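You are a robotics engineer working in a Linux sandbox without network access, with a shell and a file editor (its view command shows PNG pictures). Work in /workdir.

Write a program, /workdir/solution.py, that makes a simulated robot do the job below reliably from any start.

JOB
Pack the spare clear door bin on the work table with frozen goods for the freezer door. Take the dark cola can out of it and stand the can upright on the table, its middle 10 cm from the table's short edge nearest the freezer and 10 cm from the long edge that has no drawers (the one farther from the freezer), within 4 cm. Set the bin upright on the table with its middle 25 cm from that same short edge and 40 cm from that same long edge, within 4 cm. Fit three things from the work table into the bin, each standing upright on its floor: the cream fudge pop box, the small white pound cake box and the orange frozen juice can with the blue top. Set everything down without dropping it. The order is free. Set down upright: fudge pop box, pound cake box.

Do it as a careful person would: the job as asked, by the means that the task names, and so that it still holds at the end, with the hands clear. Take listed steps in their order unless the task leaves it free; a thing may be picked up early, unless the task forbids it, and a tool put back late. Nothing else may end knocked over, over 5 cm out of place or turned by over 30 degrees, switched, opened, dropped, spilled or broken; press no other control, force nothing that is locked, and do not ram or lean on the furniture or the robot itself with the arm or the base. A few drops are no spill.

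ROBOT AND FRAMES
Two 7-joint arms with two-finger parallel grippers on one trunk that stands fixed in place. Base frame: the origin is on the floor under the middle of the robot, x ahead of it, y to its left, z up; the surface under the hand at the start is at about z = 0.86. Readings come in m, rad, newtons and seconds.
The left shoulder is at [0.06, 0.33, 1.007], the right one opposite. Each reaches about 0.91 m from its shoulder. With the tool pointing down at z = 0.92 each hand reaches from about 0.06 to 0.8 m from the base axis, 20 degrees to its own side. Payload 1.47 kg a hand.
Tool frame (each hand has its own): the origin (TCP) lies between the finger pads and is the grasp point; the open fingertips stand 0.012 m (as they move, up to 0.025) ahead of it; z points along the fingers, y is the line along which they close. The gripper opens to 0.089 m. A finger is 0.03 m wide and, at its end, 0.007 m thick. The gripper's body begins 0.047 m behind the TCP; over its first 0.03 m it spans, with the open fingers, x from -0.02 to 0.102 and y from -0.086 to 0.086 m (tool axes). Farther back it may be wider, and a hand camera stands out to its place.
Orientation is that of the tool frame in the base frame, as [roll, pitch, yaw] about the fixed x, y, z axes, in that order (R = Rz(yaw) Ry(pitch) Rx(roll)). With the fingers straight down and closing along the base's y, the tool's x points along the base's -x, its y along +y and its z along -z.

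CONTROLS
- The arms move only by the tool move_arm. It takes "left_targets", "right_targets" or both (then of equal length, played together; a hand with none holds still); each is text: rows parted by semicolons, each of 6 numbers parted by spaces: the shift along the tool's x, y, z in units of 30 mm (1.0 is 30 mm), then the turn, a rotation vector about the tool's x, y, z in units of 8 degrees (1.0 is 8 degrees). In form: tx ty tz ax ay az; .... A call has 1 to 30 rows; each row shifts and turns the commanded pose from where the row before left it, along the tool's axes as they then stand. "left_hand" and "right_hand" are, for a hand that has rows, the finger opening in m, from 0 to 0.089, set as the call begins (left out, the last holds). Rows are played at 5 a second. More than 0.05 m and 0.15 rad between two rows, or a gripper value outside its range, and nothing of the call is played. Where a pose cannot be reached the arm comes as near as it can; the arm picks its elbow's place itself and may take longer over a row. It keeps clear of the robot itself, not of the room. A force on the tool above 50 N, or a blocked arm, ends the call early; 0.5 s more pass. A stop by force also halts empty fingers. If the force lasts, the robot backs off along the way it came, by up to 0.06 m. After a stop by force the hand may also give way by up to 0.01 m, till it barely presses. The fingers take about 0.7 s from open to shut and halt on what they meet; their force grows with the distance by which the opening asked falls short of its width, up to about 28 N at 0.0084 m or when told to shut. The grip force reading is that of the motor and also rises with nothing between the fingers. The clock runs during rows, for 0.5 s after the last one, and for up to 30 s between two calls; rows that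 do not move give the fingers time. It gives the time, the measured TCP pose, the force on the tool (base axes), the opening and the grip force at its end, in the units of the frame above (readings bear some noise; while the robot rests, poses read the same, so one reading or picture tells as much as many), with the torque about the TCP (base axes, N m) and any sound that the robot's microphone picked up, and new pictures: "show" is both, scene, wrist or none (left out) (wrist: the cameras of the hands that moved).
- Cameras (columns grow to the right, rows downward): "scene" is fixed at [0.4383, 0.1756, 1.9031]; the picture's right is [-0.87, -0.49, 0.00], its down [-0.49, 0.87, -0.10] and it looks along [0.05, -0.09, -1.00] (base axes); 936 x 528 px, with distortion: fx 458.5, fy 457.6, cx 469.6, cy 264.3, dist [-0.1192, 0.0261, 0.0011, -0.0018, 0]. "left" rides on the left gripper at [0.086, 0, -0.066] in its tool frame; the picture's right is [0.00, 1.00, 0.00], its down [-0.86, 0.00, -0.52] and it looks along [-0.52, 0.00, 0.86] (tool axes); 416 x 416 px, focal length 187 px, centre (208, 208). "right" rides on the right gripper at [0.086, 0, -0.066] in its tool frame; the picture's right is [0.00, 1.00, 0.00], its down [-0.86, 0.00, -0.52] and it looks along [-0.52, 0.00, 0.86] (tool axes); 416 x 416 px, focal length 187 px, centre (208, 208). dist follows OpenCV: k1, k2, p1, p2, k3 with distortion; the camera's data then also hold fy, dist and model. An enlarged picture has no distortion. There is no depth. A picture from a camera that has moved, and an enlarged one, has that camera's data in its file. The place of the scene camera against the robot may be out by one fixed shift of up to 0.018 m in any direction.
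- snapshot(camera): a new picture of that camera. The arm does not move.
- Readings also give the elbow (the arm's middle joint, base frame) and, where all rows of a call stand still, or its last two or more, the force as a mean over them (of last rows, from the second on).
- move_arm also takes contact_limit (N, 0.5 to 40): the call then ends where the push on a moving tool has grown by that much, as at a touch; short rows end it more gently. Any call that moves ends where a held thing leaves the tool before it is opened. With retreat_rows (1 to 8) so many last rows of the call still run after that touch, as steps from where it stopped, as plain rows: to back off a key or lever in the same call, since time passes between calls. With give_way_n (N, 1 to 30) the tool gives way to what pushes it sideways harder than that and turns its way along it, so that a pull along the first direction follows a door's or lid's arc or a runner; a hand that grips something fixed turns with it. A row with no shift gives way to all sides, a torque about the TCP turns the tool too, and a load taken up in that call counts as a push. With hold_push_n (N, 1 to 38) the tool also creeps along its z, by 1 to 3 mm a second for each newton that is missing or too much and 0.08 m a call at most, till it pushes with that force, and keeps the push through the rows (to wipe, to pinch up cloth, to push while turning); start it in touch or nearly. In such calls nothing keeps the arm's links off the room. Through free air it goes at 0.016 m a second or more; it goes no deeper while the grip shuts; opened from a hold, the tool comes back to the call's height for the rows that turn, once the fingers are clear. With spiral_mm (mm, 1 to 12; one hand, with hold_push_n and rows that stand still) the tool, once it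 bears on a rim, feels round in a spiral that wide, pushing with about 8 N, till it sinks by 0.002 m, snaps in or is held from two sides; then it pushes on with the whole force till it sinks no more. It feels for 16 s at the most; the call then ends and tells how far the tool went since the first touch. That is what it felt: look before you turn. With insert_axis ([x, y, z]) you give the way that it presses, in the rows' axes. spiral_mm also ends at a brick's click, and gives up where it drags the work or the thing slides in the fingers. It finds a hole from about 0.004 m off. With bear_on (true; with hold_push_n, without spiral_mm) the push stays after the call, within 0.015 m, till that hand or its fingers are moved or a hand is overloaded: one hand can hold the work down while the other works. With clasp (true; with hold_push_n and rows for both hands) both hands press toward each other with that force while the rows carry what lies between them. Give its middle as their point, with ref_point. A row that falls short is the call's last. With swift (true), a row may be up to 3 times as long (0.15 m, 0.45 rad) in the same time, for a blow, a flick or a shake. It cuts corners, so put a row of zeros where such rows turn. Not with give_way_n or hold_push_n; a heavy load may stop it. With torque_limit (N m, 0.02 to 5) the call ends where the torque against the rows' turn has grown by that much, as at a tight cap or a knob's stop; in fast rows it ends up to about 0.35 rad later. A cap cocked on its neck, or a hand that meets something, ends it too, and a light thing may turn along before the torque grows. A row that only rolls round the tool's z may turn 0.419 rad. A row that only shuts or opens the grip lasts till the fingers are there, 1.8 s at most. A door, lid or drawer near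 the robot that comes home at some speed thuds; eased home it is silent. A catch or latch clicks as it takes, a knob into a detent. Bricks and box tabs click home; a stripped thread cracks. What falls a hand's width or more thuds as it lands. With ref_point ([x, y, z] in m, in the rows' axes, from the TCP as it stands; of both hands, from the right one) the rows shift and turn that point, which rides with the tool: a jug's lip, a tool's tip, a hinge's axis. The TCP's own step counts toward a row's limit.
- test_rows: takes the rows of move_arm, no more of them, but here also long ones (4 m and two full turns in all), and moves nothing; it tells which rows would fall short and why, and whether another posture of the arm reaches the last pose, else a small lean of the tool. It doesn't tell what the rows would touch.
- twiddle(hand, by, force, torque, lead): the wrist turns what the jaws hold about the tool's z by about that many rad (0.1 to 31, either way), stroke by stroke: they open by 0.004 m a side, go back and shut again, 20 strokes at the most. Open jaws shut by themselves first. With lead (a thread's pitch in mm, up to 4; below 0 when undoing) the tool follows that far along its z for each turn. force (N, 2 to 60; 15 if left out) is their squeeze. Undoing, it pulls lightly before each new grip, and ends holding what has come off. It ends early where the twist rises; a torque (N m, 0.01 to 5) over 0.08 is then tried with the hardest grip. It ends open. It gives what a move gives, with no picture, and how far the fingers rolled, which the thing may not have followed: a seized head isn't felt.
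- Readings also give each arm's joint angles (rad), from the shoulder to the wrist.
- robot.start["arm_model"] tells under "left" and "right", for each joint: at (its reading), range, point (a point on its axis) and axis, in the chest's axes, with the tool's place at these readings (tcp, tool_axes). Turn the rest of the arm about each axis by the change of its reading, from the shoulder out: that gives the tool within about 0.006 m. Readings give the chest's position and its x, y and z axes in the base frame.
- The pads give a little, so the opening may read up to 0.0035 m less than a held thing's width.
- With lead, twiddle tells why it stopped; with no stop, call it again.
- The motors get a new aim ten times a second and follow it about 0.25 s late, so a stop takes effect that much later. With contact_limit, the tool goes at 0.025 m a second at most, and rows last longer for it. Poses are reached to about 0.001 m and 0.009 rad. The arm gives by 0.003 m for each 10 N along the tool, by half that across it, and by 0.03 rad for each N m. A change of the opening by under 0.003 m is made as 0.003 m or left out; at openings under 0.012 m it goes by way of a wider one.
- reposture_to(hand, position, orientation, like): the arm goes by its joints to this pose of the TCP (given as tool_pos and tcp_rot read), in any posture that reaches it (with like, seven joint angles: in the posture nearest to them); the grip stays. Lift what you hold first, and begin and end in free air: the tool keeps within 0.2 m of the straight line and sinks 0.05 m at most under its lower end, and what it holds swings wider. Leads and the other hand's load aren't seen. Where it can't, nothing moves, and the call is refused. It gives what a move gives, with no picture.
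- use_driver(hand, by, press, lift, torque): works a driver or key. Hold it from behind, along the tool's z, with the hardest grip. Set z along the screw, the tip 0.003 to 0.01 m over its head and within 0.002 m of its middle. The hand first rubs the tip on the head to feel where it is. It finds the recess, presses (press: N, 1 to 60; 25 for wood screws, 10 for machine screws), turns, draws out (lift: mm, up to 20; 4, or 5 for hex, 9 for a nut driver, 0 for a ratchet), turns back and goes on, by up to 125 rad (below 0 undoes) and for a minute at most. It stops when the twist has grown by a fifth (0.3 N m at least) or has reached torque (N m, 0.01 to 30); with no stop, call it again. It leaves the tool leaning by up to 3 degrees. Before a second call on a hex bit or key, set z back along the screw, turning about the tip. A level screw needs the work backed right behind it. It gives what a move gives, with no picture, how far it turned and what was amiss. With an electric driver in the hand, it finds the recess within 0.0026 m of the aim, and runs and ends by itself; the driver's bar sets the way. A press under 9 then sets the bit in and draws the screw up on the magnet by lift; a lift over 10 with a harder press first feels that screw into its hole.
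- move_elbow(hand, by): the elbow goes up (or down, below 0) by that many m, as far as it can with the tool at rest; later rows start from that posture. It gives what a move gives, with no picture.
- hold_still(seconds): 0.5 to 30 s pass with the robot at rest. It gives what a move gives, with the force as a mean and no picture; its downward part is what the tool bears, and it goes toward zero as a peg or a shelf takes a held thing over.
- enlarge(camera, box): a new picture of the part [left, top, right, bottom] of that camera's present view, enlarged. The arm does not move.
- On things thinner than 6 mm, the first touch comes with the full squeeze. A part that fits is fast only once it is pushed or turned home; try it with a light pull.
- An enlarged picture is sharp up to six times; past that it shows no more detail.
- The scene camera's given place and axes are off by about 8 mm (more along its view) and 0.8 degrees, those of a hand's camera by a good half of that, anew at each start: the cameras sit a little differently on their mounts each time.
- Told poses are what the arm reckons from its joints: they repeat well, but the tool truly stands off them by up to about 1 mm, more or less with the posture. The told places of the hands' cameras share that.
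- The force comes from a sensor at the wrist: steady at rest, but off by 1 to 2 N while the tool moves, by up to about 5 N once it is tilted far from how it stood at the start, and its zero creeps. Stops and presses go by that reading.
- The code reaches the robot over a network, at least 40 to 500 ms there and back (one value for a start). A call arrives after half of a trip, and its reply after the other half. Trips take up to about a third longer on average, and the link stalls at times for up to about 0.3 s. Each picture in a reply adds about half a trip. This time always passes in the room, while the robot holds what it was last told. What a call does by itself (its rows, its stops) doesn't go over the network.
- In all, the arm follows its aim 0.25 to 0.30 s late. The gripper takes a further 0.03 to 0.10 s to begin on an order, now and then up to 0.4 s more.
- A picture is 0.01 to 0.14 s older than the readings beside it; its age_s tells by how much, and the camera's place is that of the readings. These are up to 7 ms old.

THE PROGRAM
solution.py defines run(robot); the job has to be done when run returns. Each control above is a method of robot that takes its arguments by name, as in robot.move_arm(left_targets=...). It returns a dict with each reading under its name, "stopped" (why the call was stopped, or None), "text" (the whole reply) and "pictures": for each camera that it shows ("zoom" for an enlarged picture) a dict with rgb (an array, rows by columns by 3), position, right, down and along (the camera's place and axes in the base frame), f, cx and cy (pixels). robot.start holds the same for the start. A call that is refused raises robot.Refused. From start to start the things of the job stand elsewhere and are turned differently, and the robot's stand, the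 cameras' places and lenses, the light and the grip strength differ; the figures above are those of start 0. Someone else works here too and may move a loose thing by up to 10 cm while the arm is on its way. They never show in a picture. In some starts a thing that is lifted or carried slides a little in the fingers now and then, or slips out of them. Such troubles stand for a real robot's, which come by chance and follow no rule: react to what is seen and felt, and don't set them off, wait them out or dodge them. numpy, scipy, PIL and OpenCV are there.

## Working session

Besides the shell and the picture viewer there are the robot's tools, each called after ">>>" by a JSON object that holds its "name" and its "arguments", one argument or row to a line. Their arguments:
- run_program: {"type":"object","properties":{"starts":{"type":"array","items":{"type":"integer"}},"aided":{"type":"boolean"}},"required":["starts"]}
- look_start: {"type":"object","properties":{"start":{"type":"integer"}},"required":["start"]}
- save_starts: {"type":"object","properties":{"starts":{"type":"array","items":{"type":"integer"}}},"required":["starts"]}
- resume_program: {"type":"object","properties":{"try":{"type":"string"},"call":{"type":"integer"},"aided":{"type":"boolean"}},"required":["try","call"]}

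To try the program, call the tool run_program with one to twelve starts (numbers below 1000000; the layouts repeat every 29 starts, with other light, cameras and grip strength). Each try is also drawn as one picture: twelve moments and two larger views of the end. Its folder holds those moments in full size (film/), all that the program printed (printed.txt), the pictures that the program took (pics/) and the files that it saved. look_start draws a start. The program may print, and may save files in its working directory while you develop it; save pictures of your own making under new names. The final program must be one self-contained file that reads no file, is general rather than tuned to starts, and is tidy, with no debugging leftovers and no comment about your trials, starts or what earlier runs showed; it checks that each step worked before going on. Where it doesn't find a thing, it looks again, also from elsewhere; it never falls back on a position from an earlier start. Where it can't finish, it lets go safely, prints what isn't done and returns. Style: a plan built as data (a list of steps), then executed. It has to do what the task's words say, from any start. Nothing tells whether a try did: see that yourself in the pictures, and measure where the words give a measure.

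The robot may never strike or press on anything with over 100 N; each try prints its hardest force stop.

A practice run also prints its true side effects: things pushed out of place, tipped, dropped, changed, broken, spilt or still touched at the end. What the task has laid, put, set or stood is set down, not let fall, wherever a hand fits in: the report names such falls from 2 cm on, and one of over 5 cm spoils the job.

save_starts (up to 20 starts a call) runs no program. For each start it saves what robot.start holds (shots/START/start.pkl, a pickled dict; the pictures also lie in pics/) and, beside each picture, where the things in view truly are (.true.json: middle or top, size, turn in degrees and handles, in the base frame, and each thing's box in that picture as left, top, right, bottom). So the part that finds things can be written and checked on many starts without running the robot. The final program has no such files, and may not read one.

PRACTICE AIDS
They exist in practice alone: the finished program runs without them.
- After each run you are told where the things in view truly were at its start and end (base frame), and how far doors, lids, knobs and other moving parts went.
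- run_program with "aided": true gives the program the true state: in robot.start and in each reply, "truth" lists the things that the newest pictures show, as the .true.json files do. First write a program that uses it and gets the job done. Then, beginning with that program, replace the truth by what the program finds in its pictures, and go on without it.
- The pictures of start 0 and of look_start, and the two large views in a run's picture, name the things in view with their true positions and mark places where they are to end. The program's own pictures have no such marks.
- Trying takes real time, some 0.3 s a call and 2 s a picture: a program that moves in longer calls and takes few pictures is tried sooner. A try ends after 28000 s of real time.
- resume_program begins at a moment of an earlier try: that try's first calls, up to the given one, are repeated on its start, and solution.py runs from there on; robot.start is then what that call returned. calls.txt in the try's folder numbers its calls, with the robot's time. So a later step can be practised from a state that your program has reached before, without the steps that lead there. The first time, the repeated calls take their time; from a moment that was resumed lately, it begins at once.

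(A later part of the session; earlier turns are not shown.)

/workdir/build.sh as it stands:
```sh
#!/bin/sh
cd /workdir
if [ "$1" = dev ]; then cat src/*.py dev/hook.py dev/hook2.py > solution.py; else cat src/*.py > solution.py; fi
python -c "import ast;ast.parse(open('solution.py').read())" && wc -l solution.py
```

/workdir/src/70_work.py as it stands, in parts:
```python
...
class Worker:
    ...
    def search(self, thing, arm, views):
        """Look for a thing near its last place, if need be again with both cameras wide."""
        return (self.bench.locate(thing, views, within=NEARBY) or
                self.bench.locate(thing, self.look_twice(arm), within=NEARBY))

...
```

```bash
cd /workdir && ./build.sh && awk 'length>120{print FILENAME": "FNR": "length}' src/*.py; python -m pyflakes solution.py 2>&1 | head; cat src/40_vision.py
```

```text
1773 solution.py
src/30_shapes.py: 315: 121
src/40_vision.py: 69: 122
python3.13: No module named pyflakes

# -------------------------------------------------------------------- vision

TABLE_Z = 0.86
SEARCH_AREA = ((0.14, 1.1), (-0.46, 0.72))
# Mixes of the three colours, each relative to the wood's: brightness, haze and redness.
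# Haze is blind to the wood's grain and shows clear plastic.
COLOUR_MIX = np.array([[0.3, 0.35, 0.35], [0, -2.5, 2.05], [1.2, -1.2, 0]], np.float32)


def ramp(values, low, high):
    return np.clip((values - low) / (high - low), 0, 1)


class View:
    """A picture of a hand camera, with its geometry and its colour cues."""

    def __init__(self, picture, tool, opening, mount, wood=None):
        self.focal = picture['f']
        self.centre = np.array([picture['cx'], picture['cy']]) - 0.5
        axes = np.array([picture['right'], picture['down'], picture['along']]).T
        self.told = frame(picture['position'], Rotation.from_matrix(axes).as_matrix())
        self.tool, self.screens = tool, []
        self.set_mount(mount)
        self.rgb = picture['rgb'].astype(np.float32) + 10
        self.open_view = self.blank(1)
        for part in finger_blocks(opening) + HAND_BLOCKS[:1]:
            self.paint(self.open_view, outward(tool, block(*part)), 0, margin=0.035 * self.focal)
        smooth = cv2.GaussianBlur(self.rgb, (0, 0), 0.7)
        self.wood = self.wood_colour(smooth) if wood is None else wood
        self.colour = smooth / self.wood
        self.cues = self.colour_cues()

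    def set_mount(self, mount):
        """mount: how far the camera is shifted and turned from where it is said to be."""
        self.place = self.told @ frame(mount[:3], turn(mount[3:]))
        self.position = self.place[:3, 3]

    def hide_hand(self, tool, opening):
        """Leave out what lies behind the other hand."""
        self.screens = [(tool @ frame(np.add(high, low) / 2), np.subtract(high, low) / 2)
                        for low, high in finger_blocks(opening) + HAND_BLOCKS]

    def blank(self, value):
        return np.full(self.rgb.shape[:2], value, np.float32)

    def wood_colour(self, smooth):
        red, green, blue = smooth[self.open_view > 0].T
        woody = (red > 1.15 * blue) & (red < 2.1 * blue) & (green > 0.75 * red) & (red > green) & (green > 80)
        if woody.sum() < 200:
            return np.array([215, 190, 140], np.float32)
        return np.median([red[woody], green[woody], blue[woody]], axis=1)

    def colour_cues(self):
        """Maps from 0 to 1 that tell how much each pixel looks like each kind of surface."""
        red, green, blue = np.moveaxis(np.log(self.colour), -1, 0)
        haze, cool = 0.82 * blue - green, blue - (red + green) / 2
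        capped = np.clip(haze, -0.05, 0.2)
        width = int(self.focal / 14) * 2 + 1
        ridge = capped - cv2.blur(cv2.erode(capped, np.ones((5, 5))), (width, width))
        is_blue = ramp(blue - red, 0.62, 0.82) * ramp(blue, -0.2, 0.05)
        bare = ramp(-cool, -0.17, -0.1) * ramp(cool, -0.3, -0.2) * ramp(green, -0.9, -0.6)
        floor = ramp(cool, 0.25, 0.35) * ramp(-green, 0.1, 0.3) * (1 - is_blue)
        bare *= ramp(-abs(red - green), -0.2, -0.12)
        glare = ramp(cool, 0.25, 0.2) * ramp(cool, 0.0, 0.05) * ramp(green, -0.3, -0.2)
        return {'pale': ramp(cool, 0.04, 0.14) * ramp(green, -0.45, -0.2) * ramp(red - blue, -0.7, -0.55),
                'blue': is_blue,
                'brown': ramp(-green, 0.45, 0.8) * ramp(red - green, 0.0, 0.12) * ramp(green - red, -0.65, -0.5),
                'metal': ramp(haze, 0.08, 0.18) * ramp(green, -1.5, -1.1) * ramp(red - green, 0.12, 0.02) * (1 - is_blue),
                'bare': bare,
                'ridge': ramp(ridge, 0.0, 0.06) * ramp(-haze, -0.4, -0.3),
                'empty': np.max([bare, glare, floor], axis=0)}

    def project(self, points):
        local = inward(self.place, points)
        return local[..., :2] / np.maximum(local[..., 2:], 1e-3) * self.focal + self.centre

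    def on_level(self, pixels, z):
        """Where the rays through pixels meet a level plane."""
        rays = (pixels - self.centre) / self.focal @ self.place[:3, :2].T + self.place[:3, 2]
        return self.position + rays * (z - self.position[2]) / np.minimum(rays[..., 2:], -1e-3)

    def paint(self, image, points, value, margin=0):
        """Fill the outline of a convex solid."""
        hull = cv2.convexHull(np.clip(self.project(points), -5000, 5000).round().astype(np.int32))
        cv2.fillConvexPoly(image, hull, value)
        cv2.polylines(image, [hull], True, value, int(2 * margin) + 1)

    @staticmethod
    def read(image, pixels):
        """The image at a 2-D array of pixel places; 0 outside it."""
        pixels = np.clip(pixels, -99, 9999).astype(np.float32)
        return cv2.remap(image, pixels[..., 0], pixels[..., 1], cv2.INTER_LINEAR)

    def sees(self, points, blockers=()):
        """Which points lie in the picture, hidden neither by a hand nor by one of the blockers."""
        seen = self.read(self.open_view, self.project(points)[None])[0] > 0.99
        for place, half in self.screens + [(thing.place, thing.half) for thing in blockers]:
            eye = inward(place, self.position)
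            rays = inward(place, points) - eye + 1e-9
            a, b = (-half - 0.002 - eye) / rays, (half + 0.002 - eye) / rays
            enter, leave = np.minimum(a, b).max(1), np.maximum(a, b).min(1)
            seen &= (enter > leave) | (enter > 1) | (leave < 0)
        return seen


def level_grid(area, z, pitch):
    return lattice(np.arange(*area[0], pitch), np.arange(*area[1], pitch), [z])[:, :, 0]


def level_map(views, cue, grid):
    """What the views say of a cue on a level grid: from -1 (all deny it) to 1 (all show it)."""
    votes, voters = 0, 0.05
    for view in views:
        pixels, rays = view.project(grid), unit(view.position - grid)
        weight = view.read(view.open_view, pixels) * ramp(rays[..., 2], 0.3, 0.8)
        votes = votes + weight * (2 * view.read(view.cues[cue], pixels) - 1)
        voters = voters + weight
    return (votes / voters).astype(np.float32)


def match_grain(first, second, grid, pitch, reach, half=18):
    """Patches of grain common to two level maps: their places in each, and how sharply they match."""
    (grain_a, whole_a), (grain_b, whole_b) = first, second
    edge, found = half + reach, []
    for i, j in product(*(range(edge, n - edge, 24) for n in grain_a.shape)):
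        if not (whole_a[i, j] and whole_b[i, j]):
            continue
        score = cv2.matchTemplate(grain_b[i - edge:i + edge + 1, j - edge:j + edge + 1],
                                  grain_a[i - half:i + half + 1, j - half:j + half + 1],
                                  cv2.TM_CCOEFF_NORMED)
        k, m = np.unravel_index(score[1:-1, 1:-1].argmax(), (2 * reach - 1,) * 2)
        n = score[k:k + 3, m:m + 3].astype(float)
        skew = (n[2, 2] + n[0, 0] - n[0, 2] - n[2, 0]) / 4
        bend = -np.array([[n[2, 1] + n[0, 1] - 2 * n[1, 1], skew], [skew, n[1, 2] + n[1, 0] - 2 * n[1, 1]]])
        sharpness, directions = np.linalg.eigh(bend)
        if n[1, 1] < 0.6 or n[1, 1] < n.max() or sharpness[0] <= 0:
            continue
        rest = np.linalg.solve(bend, [(n[2, 1] - n[0, 1]) / 2, (n[1, 2] - n[1, 0]) / 2])
        shift = (np.array([k, m]) + 1 - reach + np.clip(rest, -1, 1)) * pitch
        found.append((grid[i, j], grid[i, j] + [*shift, 0],
                      (directions * np.sqrt(sharpness / (1.02 - n[1, 1]))).T * 4 / pitch))
    return [np.array(column) for column in zip(*found)]


def calibrate(views_by_side):
    """The camera mounts under which all views agree on the grain of the table."""
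    pitch, spread = 0.0015, np.tile([0.004] * 3 + [0.007] * 3, len(views_by_side))
    views = [view for group in views_by_side.values() for view in group]
    grid = level_grid(SEARCH_AREA, TABLE_Z, pitch)

    def apply(scaled):
        mounts = dict(zip(views_by_side, (scaled * spread).reshape(-1, 6)))
        for side, group in views_by_side.items():
            for view in group:
                view.set_mount(mounts[side])
        return mounts

    def grain(view):
        pixels = view.project(grid)
        shade = view.read(np.log(view.rgb.sum(2)), pixels)
        shade = cv2.GaussianBlur(shade, (0, 0), 0.8) - cv2.GaussianBlur(shade, (0, 0), 4)
        bare = view.read(cv2.blur(view.cues['bare'], (3, 3)) * view.open_view, pixels) > 0.5
        bare &= unit(view.position - grid)[..., 2] > 0.62
        return np.clip(shade, -0.05, 0.05) * bare, cv2.blur(bare.astype(np.float32), (37, 37)) > 0.96

    def misfit(scaled):
        apply(scaled)
        gaps = [np.einsum('nij,nj->ni', weight, (a.on_level(in_a, TABLE_Z) - b.on_level(in_b, TABLE_Z))[:, :2])
                for a, b, in_a, in_b, weight in matches]
        return np.concatenate([gap.ravel() for gap in gaps] + [scaled / 2])

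    scaled = np.zeros(len(spread))
    for reach, tolerances in ((14, (8, 3, 1)), (5, (1,)), (3, (1,))):
        apply(scaled)
        maps, matches = [grain(view) for view in views], []
        for (a, map_a), (b, map_b) in combinations(zip(views, maps), 2):
            found = match_grain(map_a, map_b, grid, pitch, reach)
            if found:
                matches.append((a, b, a.project(found[0]), b.project(found[1]), found[2]))
        for tolerance in tolerances:
            scaled = least_squares(misfit, scaled, loss='cauchy', f_scale=tolerance).x
    return apply(scaled)


def find_edges(view, segments, sides, reach):
    """For segments in space: the picture's normals, and offset (px) and strength of the edges near them."""
    ends = view.project(segments)
    along = unit(ends[:, 1] - ends[:, 0])
    normals = np.c_[-along[:, 1], along[:, 0]]
    reach = np.clip(reach * view.focal / inward(view.place, segments.mean(1))[:, 2], 1.5, 30)
    offsets = np.arange(-2 * int(reach.max()) - 6, 2 * int(reach.max()) + 7) / 2
    profile = np.mean([view.read(view.colour, (ends[:, 0] * (1 - s) + ends[:, 1] * s)[:, None]
                                 + offsets[:, None] * normals[:, None])
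                       for s in np.linspace(0.08, 0.92, 7)], axis=0)
    light = ndimage.uniform_filter1d(profile.mean(2), 17, axis=1)[:, 2:-2, None] + 0.1
    slope = (profile[:, 4:] - profile[:, :-4]) / light @ COLOUR_MIX.T
    if sides is None:
        strength = np.linalg.norm(slope, axis=2)
    else:
        strength = 2 * np.maximum(slope[..., 1] * sides[:, None], 0)
    before, here, after, offsets = strength[:, :-2], strength[:, 1:-1], strength[:, 2:], offsets[3:-3]
    merit = (here >= before) * (here > after) * np.sqrt(np.minimum(here, 0.4))
    merit *= np.exp(-(offsets / reach[:, None]) ** 2) * (abs(offsets) <= reach[:, None] + 1)
    best = np.arange(len(merit)), merit.argmax(1)
    rest = (after - before)[best] / np.maximum(4 * here - 2 * before - 2 * after, 1e-6)[best]
    return normals, offsets[best[1]] + np.clip(rest, -0.5, 0.5) / 2, here[best] * (merit[best] > 0)


ON_TABLE = np.array([0.01, 0.01, 0, 0, 0, 0.2])
IN_FINGERS = np.array([0.006, 0.0005, 0.006, 0.005, 0.06, 0.005])
VIEW_PLAY = 0.0007


def fit(thing, views, place, freedom=ON_TABLE, axes=np.eye(3), blockers=()):
    """Move a thing's model until its edges lie on those in the views.

    freedom tells how far it may be expected to shift along and turn about the
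    axes; each view may also be a little out of place.  Returns the place, the
    share of its edges found, and their number.
    """
    moved = np.zeros(6 + 3 * len(views))
    for reach in (0.008, 0.005, 0.003, 0.002, 0.0015):
        rates, gaps, scales, weights = [], [], [], []
        for view, play, pick in zip(views, moved[6:].reshape(-1, 3), np.eye(len(views))):
            segments, sides = thing.edges(view, place)
            segments = outward(place, segments) + VIEW_PLAY * play
            keep = view.sees(segments[:, 0], blockers) & view.sees(segments[:, 1], blockers)
            keep &= np.linalg.norm(np.diff(view.project(segments), axis=1)[:, 0], axis=1) > 1.5
            if not keep.any():
                continue
            segments, sides = segments[keep], None if sides is None else sides[keep]
            normals, offsets, strength = find_edges(view, segments, sides, reach)
            middles = segments.mean(1)
            local = inward(view.place, middles)
            pull = np.c_[normals, -(normals * local[:, :2]).sum(1) / local[:, 2]] @ view.place[:3, :3].T
            twist, pixel = np.cross(middles - place[:3, 3], pull), local[:, 2] / view.focal
            rates.append(np.c_[np.c_[pull @ axes, twist @ axes] * freedom, np.kron(pick, pull) * VIEW_PLAY])
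            gaps.append(offsets * pixel)
            scales.append(np.hypot(0.5 * pixel, 0.0004))
            weights.append(ramp(strength, 0.04, 0.2))
        if not rates:
            return place, 0.0, 0
        rates, gaps, scales, weights = map(np.concatenate, (rates, gaps, scales, weights))
        step = np.zeros_like(moved)
        for share in (1, 0.5, 0.3):
            slack = np.maximum(share * reach, scales)
            trust = weights / (1 + ((gaps - rates @ step) / slack) ** 2) ** 2 / (2 * scales) ** 2
            step = np.linalg.solve(rates.T * trust @ rates + np.eye(len(step)), rates.T @ (trust * gaps) - moved)
        moved += step
        shift, spin = (step[:6] * freedom).reshape(2, 3) @ axes.T
        place = turned(frame(shift) @ place, spin)
    found = ramp(weights, 0.1, 0.4) * (abs(gaps - rates @ step) < 1.6 * scales)
    return place, found.mean(), len(found)


def guesses(thing, views, area, vacant, count=7, pitch=0.004):
    """The likeliest resting places of a thing, from its colours as seen from above.

    vacant tells at which points of the table the thing may rest.
    """
    reach = int((np.hypot(*np.sort(thing.half)[1:]) + 0.03) / pitch)
    x, y = np.mgrid[-reach:reach + 1, -reach:reach + 1] * pitch
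    area, inner = np.add(area, [-reach * pitch, reach * pitch]), (slice(reach, -reach),) * 2
    ground = level_grid(area, TABLE_Z, pitch)[inner]
    allowed = vacant(ground)
    for axes, period, patches in thing.looks():
        maps = [level_map(views, patch.cue, level_grid(area, TABLE_Z + patch.height, pitch))
                for patch in patches]
        masks = [patch.region(x, y).astype(np.float32) for patch in patches]
        yaws, scores = np.arange(0, period - 0.01, PI / 36), []
        for yaw in yaws:
            spin = cv2.getRotationMatrix2D((reach, reach), np.degrees(yaw), 1)
            kernels = [cv2.warpAffine(mask, spin, mask.shape) for mask in masks]
            scores.append(sum(cv2.filter2D(cue_map, -1, kernel * (patch.weight / kernel.sum()))[inner]
                              for patch, cue_map, kernel in zip(patches, maps, kernels)))
        usual, scores = np.median(scores), np.where(allowed, scores, -1)
        least = usual + 0.4 * (scores.max() - usual)
        for _ in range(count):
            k, i, j = np.unravel_index(scores.argmax(), scores.shape)
            if scores[k, i, j] > least:
                yield frame(ground[i, j] + thing.rest_height(axes[2]) * UP, turn(yaws[k] * UP) @ axes)
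            alike = abs(wrap(yaws - yaws[k], period)) < 0.3 * period
            scores[alike, max(i - 6, 0):i + 7, max(j - 6, 0):j + 7] = -1


def print_on_end(carton, views, end, blockers):
    """How strongly the views show print on an end of a carton (above 0), or show it plain (below 0)."""
    x, y, z = carton.half
    face = lattice(np.arange(0.007 - x, x - 0.006, 0.002), np.arange(0.007 - y, y - 0.006, 0.002), [end * z])
    u, v, _ = face.reshape(-1, 3).T
    smooth = np.c_[np.ones_like(u), u, v, u * u, u * v, v * v]
    face, evidence = outward(carton.place, face.reshape(-1, 3)), 0
    for view in views:
        sight = view.position - face.mean(0)
        facing = unit(sight) @ carton.place[:3, 2] * end
        if facing > 0.3 and view.sees(face, blockers).all():
            shade = view.read(np.log(view.rgb.mean(2)), view.project(face)[None])[0]
            ink = np.std(shade - smooth @ np.linalg.lstsq(smooth, shade)[0])
            washed_out = np.median(shade) > np.log(250)
            evidence += np.clip(ink - 0.045, 0 if washed_out else -0.03, 0.06) * facing / (sight @ sight)
    return evidence
```

>>> {"name": "run_program", "arguments": {
  "starts": [200,201,202,203,204,205,206,207,208,209],
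  "aided": false
}}

```text
start 200: the program ran to its end; ended at 348 s after 204 calls; force stops 0; side effects: none; picture: runs/056_start200/film.png
truly, at the start (base frame, m): drink can middle [0.706, 0.1, 0.921], turned 90.0 degrees; work table top [0.95, 0.1, 0.86], turned 90.0 degrees; door bin middle [0.708, 0.1, 0.908], turned 90.0 degrees; fudge pop box middle [0.605, -0.134, 0.922], turned -177.0 degrees; spare door bin top [0.706, 0.1, 0.863], turned 90.0 degrees; pound cake box middle [0.592, 0.323, 0.922], turned 85.0 degrees; frozen juice can middle [0.478, 0.316, 0.915], turned -178.0 degrees
truly, at the end (base frame, m): drink can middle [0.35, -0.199, 0.917], turned 45.0 degrees; work table top [0.95, 0.1, 0.86], turned 90.0 degrees; door bin middle [0.502, 0.098, 0.908], turned 90.0 degrees; fudge pop box middle [0.529, 0.106, 0.926], turned -90.0 degrees; spare door bin top [0.5, 0.098, 0.863], turned 90.0 degrees; pound cake box middle [0.467, 0.044, 0.926], turned 90.0 degrees; frozen juice can middle [0.468, 0.154, 0.919], turned -175.0 degrees
truly, parts that move: cloth drawer slides from 0 (shut) to 360 (open) mm: -0 at the start, -0 to -0 on the way, -0 at the end; kitchen scale tare button slides from 0 (shut) to 2 (open) mm: -0 at the start, -0 to -0 on the way, -0 at the end

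start 201: the program ran to its end; ended at 329 s after 182 calls; force stops 0; side effects: none; picture: runs/056_start201/film.png
truly, at the start (base frame, m): drink can middle [0.601, 0.1, 0.921], turned 90.0 degrees; work table top [0.9, 0.1, 0.86], turned 90.0 degrees; door bin middle [0.603, 0.1, 0.908], turned 90.0 degrees; fudge pop box middle [0.582, -0.157, 0.922], turned -61.0 degrees; spare door bin top [0.601, 0.1, 0.863], turned 90.0 degrees; pound cake box middle [0.72, 0.411, 0.922], turned -123.0 degrees; frozen juice can middle [0.254, 0.409, 0.915], turned -85.0 degrees
truly, at the end (base frame, m): drink can middle [0.3, -0.2, 0.917], turned 90.0 degrees; work table top [0.9, 0.1, 0.86], turned 90.0 degrees; door bin middle [0.454, 0.1, 0.908], turned 90.0 degrees; fudge pop box middle [0.481, 0.108, 0.926], turned -90.0 degrees; spare door bin top [0.451, 0.1, 0.863], turned 90.0 degrees; pound cake box middle [0.418, 0.044, 0.926], turned -90.0 degrees; frozen juice can middle [0.42, 0.157, 0.919], turned -84.0 degrees
truly, parts that move: cloth drawer slides from 0 (shut) to 360 (open) mm: -0 at the start, -0 to -0 on the way, -0 at the end

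start 202: the program ran to its end; ended at 341 s after 178 calls; force stops 0; side effects: none; picture: runs/056_start202/film.png
truly, at the start (base frame, m): drink can middle [0.61, 0.135, 0.921], turned 90.0 degrees; work table top [0.95, 0.1, 0.86], turned 90.0 degrees; door bin middle [0.612, 0.135, 0.908], turned 90.0 degrees; fudge pop box middle [0.6, -0.189, 0.922], turned -179.0 degrees; spare door bin top [0.61, 0.135, 0.863], turned 90.0 degrees; pound cake box middle [0.813, 0.332, 0.922], turned 61.0 degrees; frozen juice can middle [0.361, 0.472, 0.915], turned -178.0 degrees; chicken bite box middle [0.89, -0.155, 0.995], turned 176.0 degrees
truly, at the end (base frame, m): drink can middle [0.352, -0.202, 0.917], turned 135.0 degrees; work table top [0.95, 0.1, 0.86], turned 90.0 degrees; door bin middle [0.499, 0.1, 0.908], turned 91.0 degrees; fudge pop box middle [0.525, 0.108, 0.926], turned -88.0 degrees; spare door bin top [0.496, 0.1, 0.863], turned 91.0 degrees; pound cake box middle [0.464, 0.043, 0.926], turned 91.0 degrees; frozen juice can middle [0.464, 0.158, 0.919], turned -177.0 degrees
truly, parts that move: cloth drawer slides from 0 (shut) to 360 (open) mm: -0 at the start, -0 to -0 on the way, -0 at the end

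start 203: the program ran to its end; ended at 312 s after 181 calls; force stops 0; side effects: none; picture: runs/056_start203/film.png
truly, at the start (base frame, m): drink can middle [0.56, 0.031, 0.921], turned 90.0 degrees; work table top [0.9, 0.1, 0.86], turned 90.0 degrees; door bin middle [0.562, 0.031, 0.908], turned 90.0 degrees; fudge pop box middle [0.531, -0.24, 0.922], turned -170.0 degrees; spare door bin top [0.56, 0.031, 0.863], turned 90.0 degrees; pound cake box middle [0.614, 0.316, 0.922], turned 134.0 degrees; frozen juice can middle [0.42, 0.473, 0.915], turned -178.0 degrees
truly, at the end (base frame, m): drink can middle [0.301, -0.199, 0.917], turned 90.0 degrees; work table top [0.9, 0.1, 0.86], turned 90.0 degrees; door bin middle [0.449, 0.102, 0.908], turned 91.0 degrees; fudge pop box middle [0.477, 0.11, 0.926], turned -90.0 degrees; spare door bin top [0.446, 0.102, 0.863], turned 91.0 degrees; pound cake box middle [0.414, 0.046, 0.926], turned 91.0 degrees; frozen juice can middle [0.415, 0.159, 0.919], turned -178.0 degrees
truly, parts that move: cloth drawer slides from 0 (shut) to 360 (open) mm: -0 at the start, -0 to -0 on the way, -0 at the end

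start 204: the program ran to its end; ended at 349 s after 199 calls; force stops 0; side effects: none; picture: runs/056_start204/film.png
truly, at the start (base frame, m): drink can middle [0.641, 0.1, 0.921], turned 90.0 degrees; work table top [0.9, 0.1, 0.86], turned 90.0 degrees; door bin middle [0.643, 0.1, 0.908], turned 90.0 degrees; fudge pop box middle [0.7, -0.17, 0.922], turned 159.0 degrees; spare door bin top [0.641, 0.1, 0.863], turned 90.0 degrees; pound cake box middle [0.418, 0.334, 0.922], turned 47.0 degrees; frozen juice can middle [0.543, 0.431, 0.915], turned -89.0 degrees
truly, at the end (base frame, m): drink can middle [0.3, -0.2, 0.917], turned 111.0 degrees; work table top [0.9, 0.1, 0.86], turned 90.0 degrees; door bin middle [0.448, 0.099, 0.908], turned 91.0 degrees; fudge pop box middle [0.476, 0.109, 0.926], turned -89.0 degrees; spare door bin top [0.446, 0.099, 0.863], turned 91.0 degrees; pound cake box middle [0.415, 0.044, 0.926], turned 90.0 degrees; frozen juice can middle [0.414, 0.156, 0.919], turned -88.0 degrees
truly, parts that move: cloth drawer slides from 0 (shut) to 360 (open) mm: -0 at the start, -0 to -0 on the way, -0 at the end; kitchen scale tare button slides from 0 (shut) to 2 (open) mm: -0 at the start, -0 to -0 on the way, -0 at the end

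start 205: the program ran to its end; ended at 329 s after 181 calls; force stops 0; side effects: none; picture: runs/056_start205/film.png
truly, at the start (base frame, m): drink can middle [0.61, 0.058, 0.921], turned 90.0 degrees; work table top [0.95, 0.1, 0.86], turned 90.0 degrees; door bin middle [0.612, 0.058, 0.908], turned 90.0 degrees; fudge pop box middle [0.497, -0.274, 0.922], turned 1.0 degrees; spare door bin top [0.61, 0.058, 0.863], turned 90.0 degrees; pound cake box middle [0.746, 0.222, 0.922], turned 73.0 degrees; frozen juice can middle [0.41, 0.462, 0.915], turned 88.0 degrees
truly, at the end (base frame, m): drink can middle [0.348, -0.198, 0.917], turned 90.0 degrees; work table top [0.95, 0.1, 0.86], turned 90.0 degrees; door bin middle [0.5, 0.101, 0.908], turned 91.0 degrees; fudge pop box middle [0.529, 0.109, 0.926], turned 91.0 degrees; spare door bin top [0.498, 0.101, 0.863], turned 91.0 degrees; pound cake box middle [0.464, 0.046, 0.926], turned 90.0 degrees; frozen juice can middle [0.466, 0.159, 0.919], turned 88.0 degrees
truly, parts that move: cloth drawer slides from 0 (shut) to 360 (open) mm: -0 at the start, -0 to -0 on the way, -0 at the end

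start 206: the program ran to its end; ended at 312 s after 180 calls; force stops 0; side effects: none; picture: runs/056_start206/film.png
truly, at the start (base frame, m): drink can middle [0.593, 0.1, 0.921], turned 90.0 degrees; work table top [0.9, 0.1, 0.86], turned 90.0 degrees; door bin middle [0.595, 0.1, 0.908], turned 90.0 degrees; fudge pop box middle [0.511, -0.127, 0.922], turned 180.0 degrees; spare door bin top [0.593, 0.1, 0.863], turned 90.0 degrees; pound cake box middle [0.518, 0.467, 0.922], turned -83.0 degrees; frozen juice can middle [0.458, 0.343, 0.915], turned -171.0 degrees; cloth drawer middle [0.582, 0.299, 0.734], slid to -0.0 (shut 0.0, open 0.36)
truly, at the end (base frame, m): drink can middle [0.299, -0.201, 0.917], turned 90.0 degrees; work table top [0.9, 0.1, 0.86], turned 90.0 degrees; door bin middle [0.451, 0.1, 0.908], turned 90.0 degrees; fudge pop box middle [0.479, 0.108, 0.926], turned -90.0 degrees; spare door bin top [0.449, 0.1, 0.863], turned 90.0 degrees; pound cake box middle [0.415, 0.045, 0.926], turned -90.0 degrees; frozen juice can middle [0.417, 0.156, 0.919], turned -170.0 degrees
truly, parts that move: cloth drawer slides from 0 (shut) to 360 (open) mm: -0 at the start, -0 to -0 on the way, -0 at the end

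start 207: the program ran to its end; ended at 482 s after 253 calls; force stops 0; side effects: none; picture: runs/056_start207/film.png
truly, at the start (base frame, m): drink can middle [0.56, 0.034, 0.921], turned 90.0 degrees; work table top [0.9, 0.1, 0.86], turned 90.0 degrees; door bin middle [0.563, 0.034, 0.908], turned 90.0 degrees; fudge pop box middle [0.609, -0.192, 0.922], turned 27.0 degrees; spare door bin top [0.56, 0.034, 0.863], turned 90.0 degrees; pound cake box middle [0.697, 0.38, 0.897], turned 50.0 degrees; frozen juice can middle [0.547, 0.431, 0.915], turned 98.0 degrees
truly, at the end (base frame, m): drink can middle [0.304, -0.198, 0.917], turned 90.0 degrees; work table top [0.9, 0.1, 0.86], turned 90.0 degrees; door bin middle [0.454, 0.1, 0.908], turned 90.0 degrees; fudge pop box middle [0.484, 0.105, 0.926], turned 90.0 degrees; spare door bin top [0.451, 0.1, 0.863], turned 90.0 degrees; pound cake box middle [0.418, 0.045, 0.926], turned -90.0 degrees; frozen juice can middle [0.42, 0.157, 0.919], turned 98.0 degrees
truly, parts that move: cloth drawer slides from 0 (shut) to 360 (open) mm: -0 at the start, -0 to -0 on the way, -0 at the end

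start 208: the program ran to its end; ended at 372 s after 221 calls; force stops 0; side effects: none; picture: runs/056_start208/film.png
truly, at the start (base frame, m): drink can middle [0.649, 0.15, 0.921], turned 90.0 degrees; work table top [0.95, 0.15, 0.86], turned 90.0 degrees; door bin middle [0.651, 0.15, 0.908], turned 90.0 degrees; fudge pop box middle [0.618, -0.142, 0.922], turned 138.0 degrees; spare door bin top [0.649, 0.15, 0.863], turned 90.0 degrees; pound cake box middle [0.866, 0.454, 0.922], turned 51.0 degrees; frozen juice can middle [0.716, 0.436, 0.915], turned -97.0 degrees
truly, at the end (base frame, m): drink can middle [0.349, -0.15, 0.917], turned 91.0 degrees; work table top [0.95, 0.15, 0.86], turned 90.0 degrees; door bin middle [0.497, 0.146, 0.908], turned 91.0 degrees; fudge pop box middle [0.525, 0.153, 0.926], turned 91.0 degrees; spare door bin top [0.494, 0.146, 0.863], turned 91.0 degrees; pound cake box middle [0.463, 0.091, 0.926], turned 91.0 degrees; frozen juice can middle [0.462, 0.203, 0.919], turned -97.0 degrees
truly, parts that move: cloth drawer slides from 0 (shut) to 360 (open) mm: -0 at the start, -0 to -0 on the way, -0 at the end

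start 209: the program ran to its end; ended at 443 s after 245 calls; force stops 0; side effects: none; picture: runs/056_start209/film.png
truly, at the start (base frame, m): drink can middle [0.56, 0.033, 0.921], turned 90.0 degrees; work table top [0.9, 0.1, 0.86], turned 90.0 degrees; door bin middle [0.562, 0.033, 0.908], turned 90.0 degrees; fudge pop box middle [0.53, -0.241, 0.922], turned -10.0 degrees; pound cake box middle [0.684, 0.34, 0.922], turned 19.0 degrees; frozen juice can middle [0.627, 0.296, 0.891], turned -164.0 degrees
truly, at the end (base frame, m): drink can middle [0.302, -0.201, 0.917], turned 90.0 degrees; work table top [0.9, 0.1, 0.86], turned 90.0 degrees; door bin middle [0.447, 0.099, 0.908], turned 90.0 degrees; fudge pop box middle [0.474, 0.105, 0.926], turned 90.0 degrees; spare door bin top [0.444, 0.099, 0.863], turned 90.0 degrees; pound cake box middle [0.412, 0.044, 0.926], turned 90.0 degrees; frozen juice can middle [0.413, 0.157, 0.919], turned 120.0 degrees
truly, parts that move: cloth drawer slides from 0 (shut) to 360 (open) mm: -0 at the start, -0 to -0 on the way, -0 at the end
```

View /workdir/runs/056_start207/film.png

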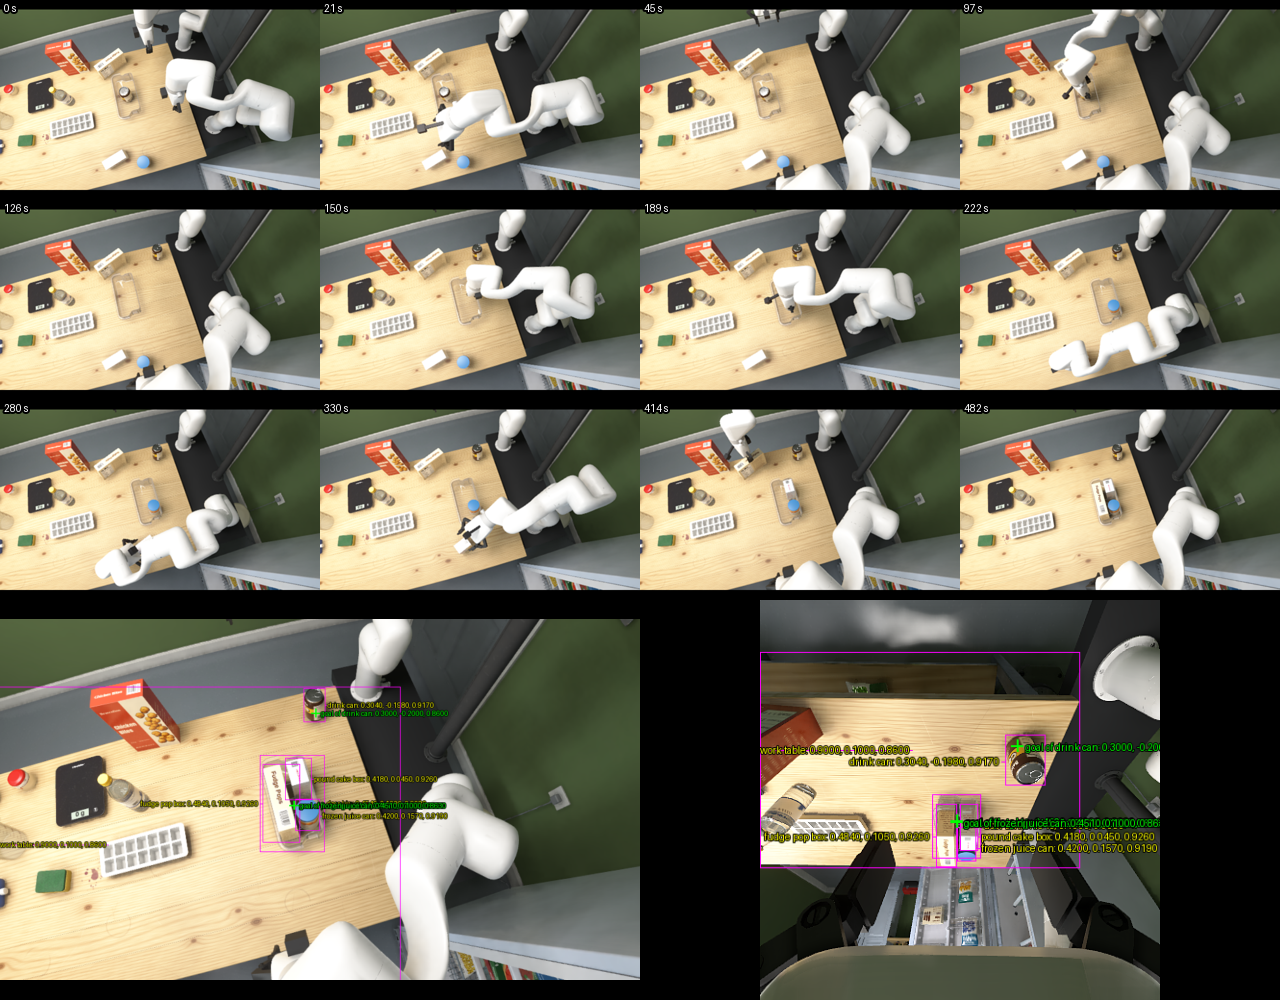

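```bash
cd /workdir && cp solution.py dev/solution_056.py && for d in runs/056_*; do echo "$d: $(cat $d/printed.txt | tr '\n' '|' | cut -c1-300)"; done; du -sh runs; df -h . | tail -1
```

```text
runs/056_start200: 
runs/056_start201: 
runs/056_start202: 
runs/056_start203: 
runs/056_start204: 
runs/056_start205: 
runs/056_start206: 
runs/056_start207: 
runs/056_start208: 
runs/056_start209: 
4.9G	runs
/dev/vda        252G  6.9G   75G   9% /
```

```bash
cd /workdir && ls runs | sed 's/_start.*//' | uniq -c | tail -22 | tr '\n' ' '; echo; grep -h "SETBACK" runs/04[3-9]_*/log.txt runs/05*/log.txt 2>/dev/null | sed 's/^ *[0-9]* *[0-9.]* //' | sort | uniq -c | sort -rn | head -20; echo; grep -H " load " runs/0[345]*/log.txt | python -c "
import sys,re
for l in sys.stdin:
    m=re.search(r'slid \[([^\]]*)\] (-?\d+) deg',l)
    if not m: continue
    v=[float(x) for x in m.group(1).split()]
    if max(map(abs,v))>4.5 or abs(int(m.group(2)))>5: print(l.strip()[:190])
" | tail -50; cat dev/odd.py
```

```text
      3 035       3 036       2 037       3 038       8 039       5 040       4 041       7 042      10 043       3 044      12 045       6 046      12 047       1 048       1 049       6 050       2 051      12 052       6 053      10 054       1 055      10 056 
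      7 SETBACK in travel left arm: no clear way
      4 SETBACK in deliver the pound cake box slipped out of the fingers
      3 SETBACK in deliver the fudge pop box slipped out of the fingers
      3 SETBACK in deliver the door bin slipped out of the fingers
      3 SETBACK in choose no way was found to move the frozen juice can
      2 SETBACK in deliver the frozen juice can slipped out of the fingers
      2 SETBACK in bring the frozen juice can was not as expected
      1 SETBACK in travel left arm: stopped in row 10 (left hand): the arm was blocked; the commanded pose is now the measured one
      1 SETBACK in take the fingers got no hold on the pound cake box
      1 SETBACK in let_go the pound cake box was not as expected
      1 SETBACK in let_go the door bin was not as expected
      1 SETBACK in deliver the pound cake box could not be set down
      1 SETBACK in bring the door bin was not as expected

runs/043_start25/log.txt:138 257.3 load pound cake box slid [ 4.6 -0.2  2. ] 0 deg err [-0.   0.2  1.8 -0.1] tilt 0/0   w 0.0628 3.0N
runs/044_start33/log.txt:170 306.8 load pound cake box slid [-3.4  0.1  6.2] -3 deg err [ 1.5  0.6 -2.6  0. ] tilt 3/3  0.90/39 w 0.0420 3.0N
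runs/044_start33/log.txt:237 422.9 load fudge pop box slid [-4.  -0.1 -4.3] -6 deg err [ 0.5 -4.3  4.  -0. ] tilt 6/0   w 0.0476 8.6N
runs/046_start44/log.txt: 43 106.3 load cola can slid [ 0.8 -0.2 24.7] 0 deg err [ 0.7 -0.4 -0.2  0. ] tilt 0/0  0.87/45 0.59/29 0.52/43 w 0.0659 21.8N
runs/046_start45/log.txt: 71 130.3 load door bin slid [-0.4 -0.1 23.7] -1 deg err [-0.2 -1.4 -0.7  0.3] tilt 0/0  0.52/128 0.09/120 w 0.0036 25.1N
runs/046_start45/log.txt:206 322.5 load fudge pop box slid [-10.4   0.2  30.9] 0 deg err [ 0.  -1.1 -0.4  0. ] tilt 0/1   w 0.0480 7.3N
runs/046_start46/log.txt: 44 102.1 load cola can slid [-0.7  0.1 26.8] 0 deg err [-0.9 -0.4 -1.9  0. ] tilt 0/0  0.74/66 0.42/64 0.35/62 w 0.0659 27.7N
runs/046_start48/log.txt: 71 134.4 load door bin slid [ 0.5  0.3 24.8] -0 deg err [-0.5  0.2 -0.5  0.1] tilt 0/0  0.53/126 0.27/131 w 0.0037 26.3N
runs/046_start48/log.txt:156 246.0 load pound cake box slid [-0.7 -0.1 25.2] 0 deg err [-0.3 -0.5  2.3  0.1] tilt 0/0   w 0.0640 3.2N
runs/046_start49/log.txt:348 657.6 load fudge pop box slid [ 1.1 -0.1 26.8] 2 deg err [-0.1 10.3 12.   0. ] tilt 2/10   w 0.0476 11.7N
runs/046_start49/log.txt:360 685.9 load fudge pop box slid [ 1.3 -0.1  7.8] 0 deg err [-0.1  3.2  2.9  0. ] tilt 0/4   w 0.0476 11.3N
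import sys,glob,re
import numpy as np
for f in sorted(sum([glob.glob('/workdir/runs/%s/log.txt'%a) for a in sys.argv[1:]],[])):
    print('==',f[14:-8]); L=open(f).read().split('\n'); cur=''
    for i,l in enumerate(L):
        show=False
        if 'PLAN' in l: cur=l.split('PLAN ')[1][:5]
        m=re.search(r'err \[([^\]]*)\]',l)
        if m and np.abs(np.array(m[1].split(),float)).max()>4: show=True
        if 'SETBACK' in l or 'False' in l or 'Traceback' in l or 'Error' in l: show=True
        if 'STOP' in l and not 'squeezed' in ''.join(L[i+1:i+3]): show=True
        if 'TRUTH' in l:
            a,b=[np.array(eval(x)) for x in re.findall(r'\[[^\]]*\]',l)[:2]]
            if a[2]-b[2]<0.003 and np.abs(a-b).max()>0.006 and not 'refit' in L[i+1] or 'tilt 0' not in l: show=True
        if 'touch' in l:
            z=float(re.search(r'\[([^\]]*)\]',l)[1].split()[2])
            if not 7<z<17 and 'TEST' not in L[i+1]: show=True
        if 'slid [' in l:
            if np.abs(np.array(re.search(r'slid \[([^\]]*)\]',l)[1].split(),float)).max()>5 or abs(float(re.search(r'(-?\d+) deg',l)[1]))>3: show=True
        if show: print(re.sub(r' +',' ',l).replace('frozen juice can','juice').replace('pound cake box','cake').replace('fudge pop box','fudge').replace('door bin','bin')[:135])
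```

```bash
cd /workdir && ./build.sh dev && python -c "
import random
random.seed(5)
s=[random.randrange(1000,30000)*29+k for k in list(range(29))*2+[4,6]]
random.shuffle(s)
for i in range(0,60,12): print(s[i:i+12],[x%29 for x in s[i:i+12]])
"
```

```text
1861 solution.py
[136579, 233763, 857085, 399076, 149395, 265654, 828652, 30700, 125914, 369695, 154674, 733876] [18, 23, 19, 7, 16, 14, 6, 18, 25, 3, 17, 2]
[202018, 41469, 732083, 416848, 327061, 265957, 541407, 178048, 34066, 186610, 187221, 786490] [4, 28, 7, 2, 28, 27, 6, 17, 20, 24, 26, 10]
[648593, 228048, 294585, 853301, 723811, 645700, 685101, 474750, 234930, 756645, 263313, 616205] [8, 21, 3, 5, 0, 15, 5, 20, 1, 6, 22, 13]
[858048, 217997, 160875, 620919, 180649, 753023, 764143, 854274, 784628, 78287, 532681, 56560] [25, 4, 12, 0, 8, 9, 22, 21, 4, 16, 9, 10]
[574400, 390827, 271731, 382297, 545717, 471465, 451719, 827555, 766367, 97364, 615742, 303918] [26, 23, 1, 19, 24, 12, 15, 11, 13, 11, 14, 27]
```

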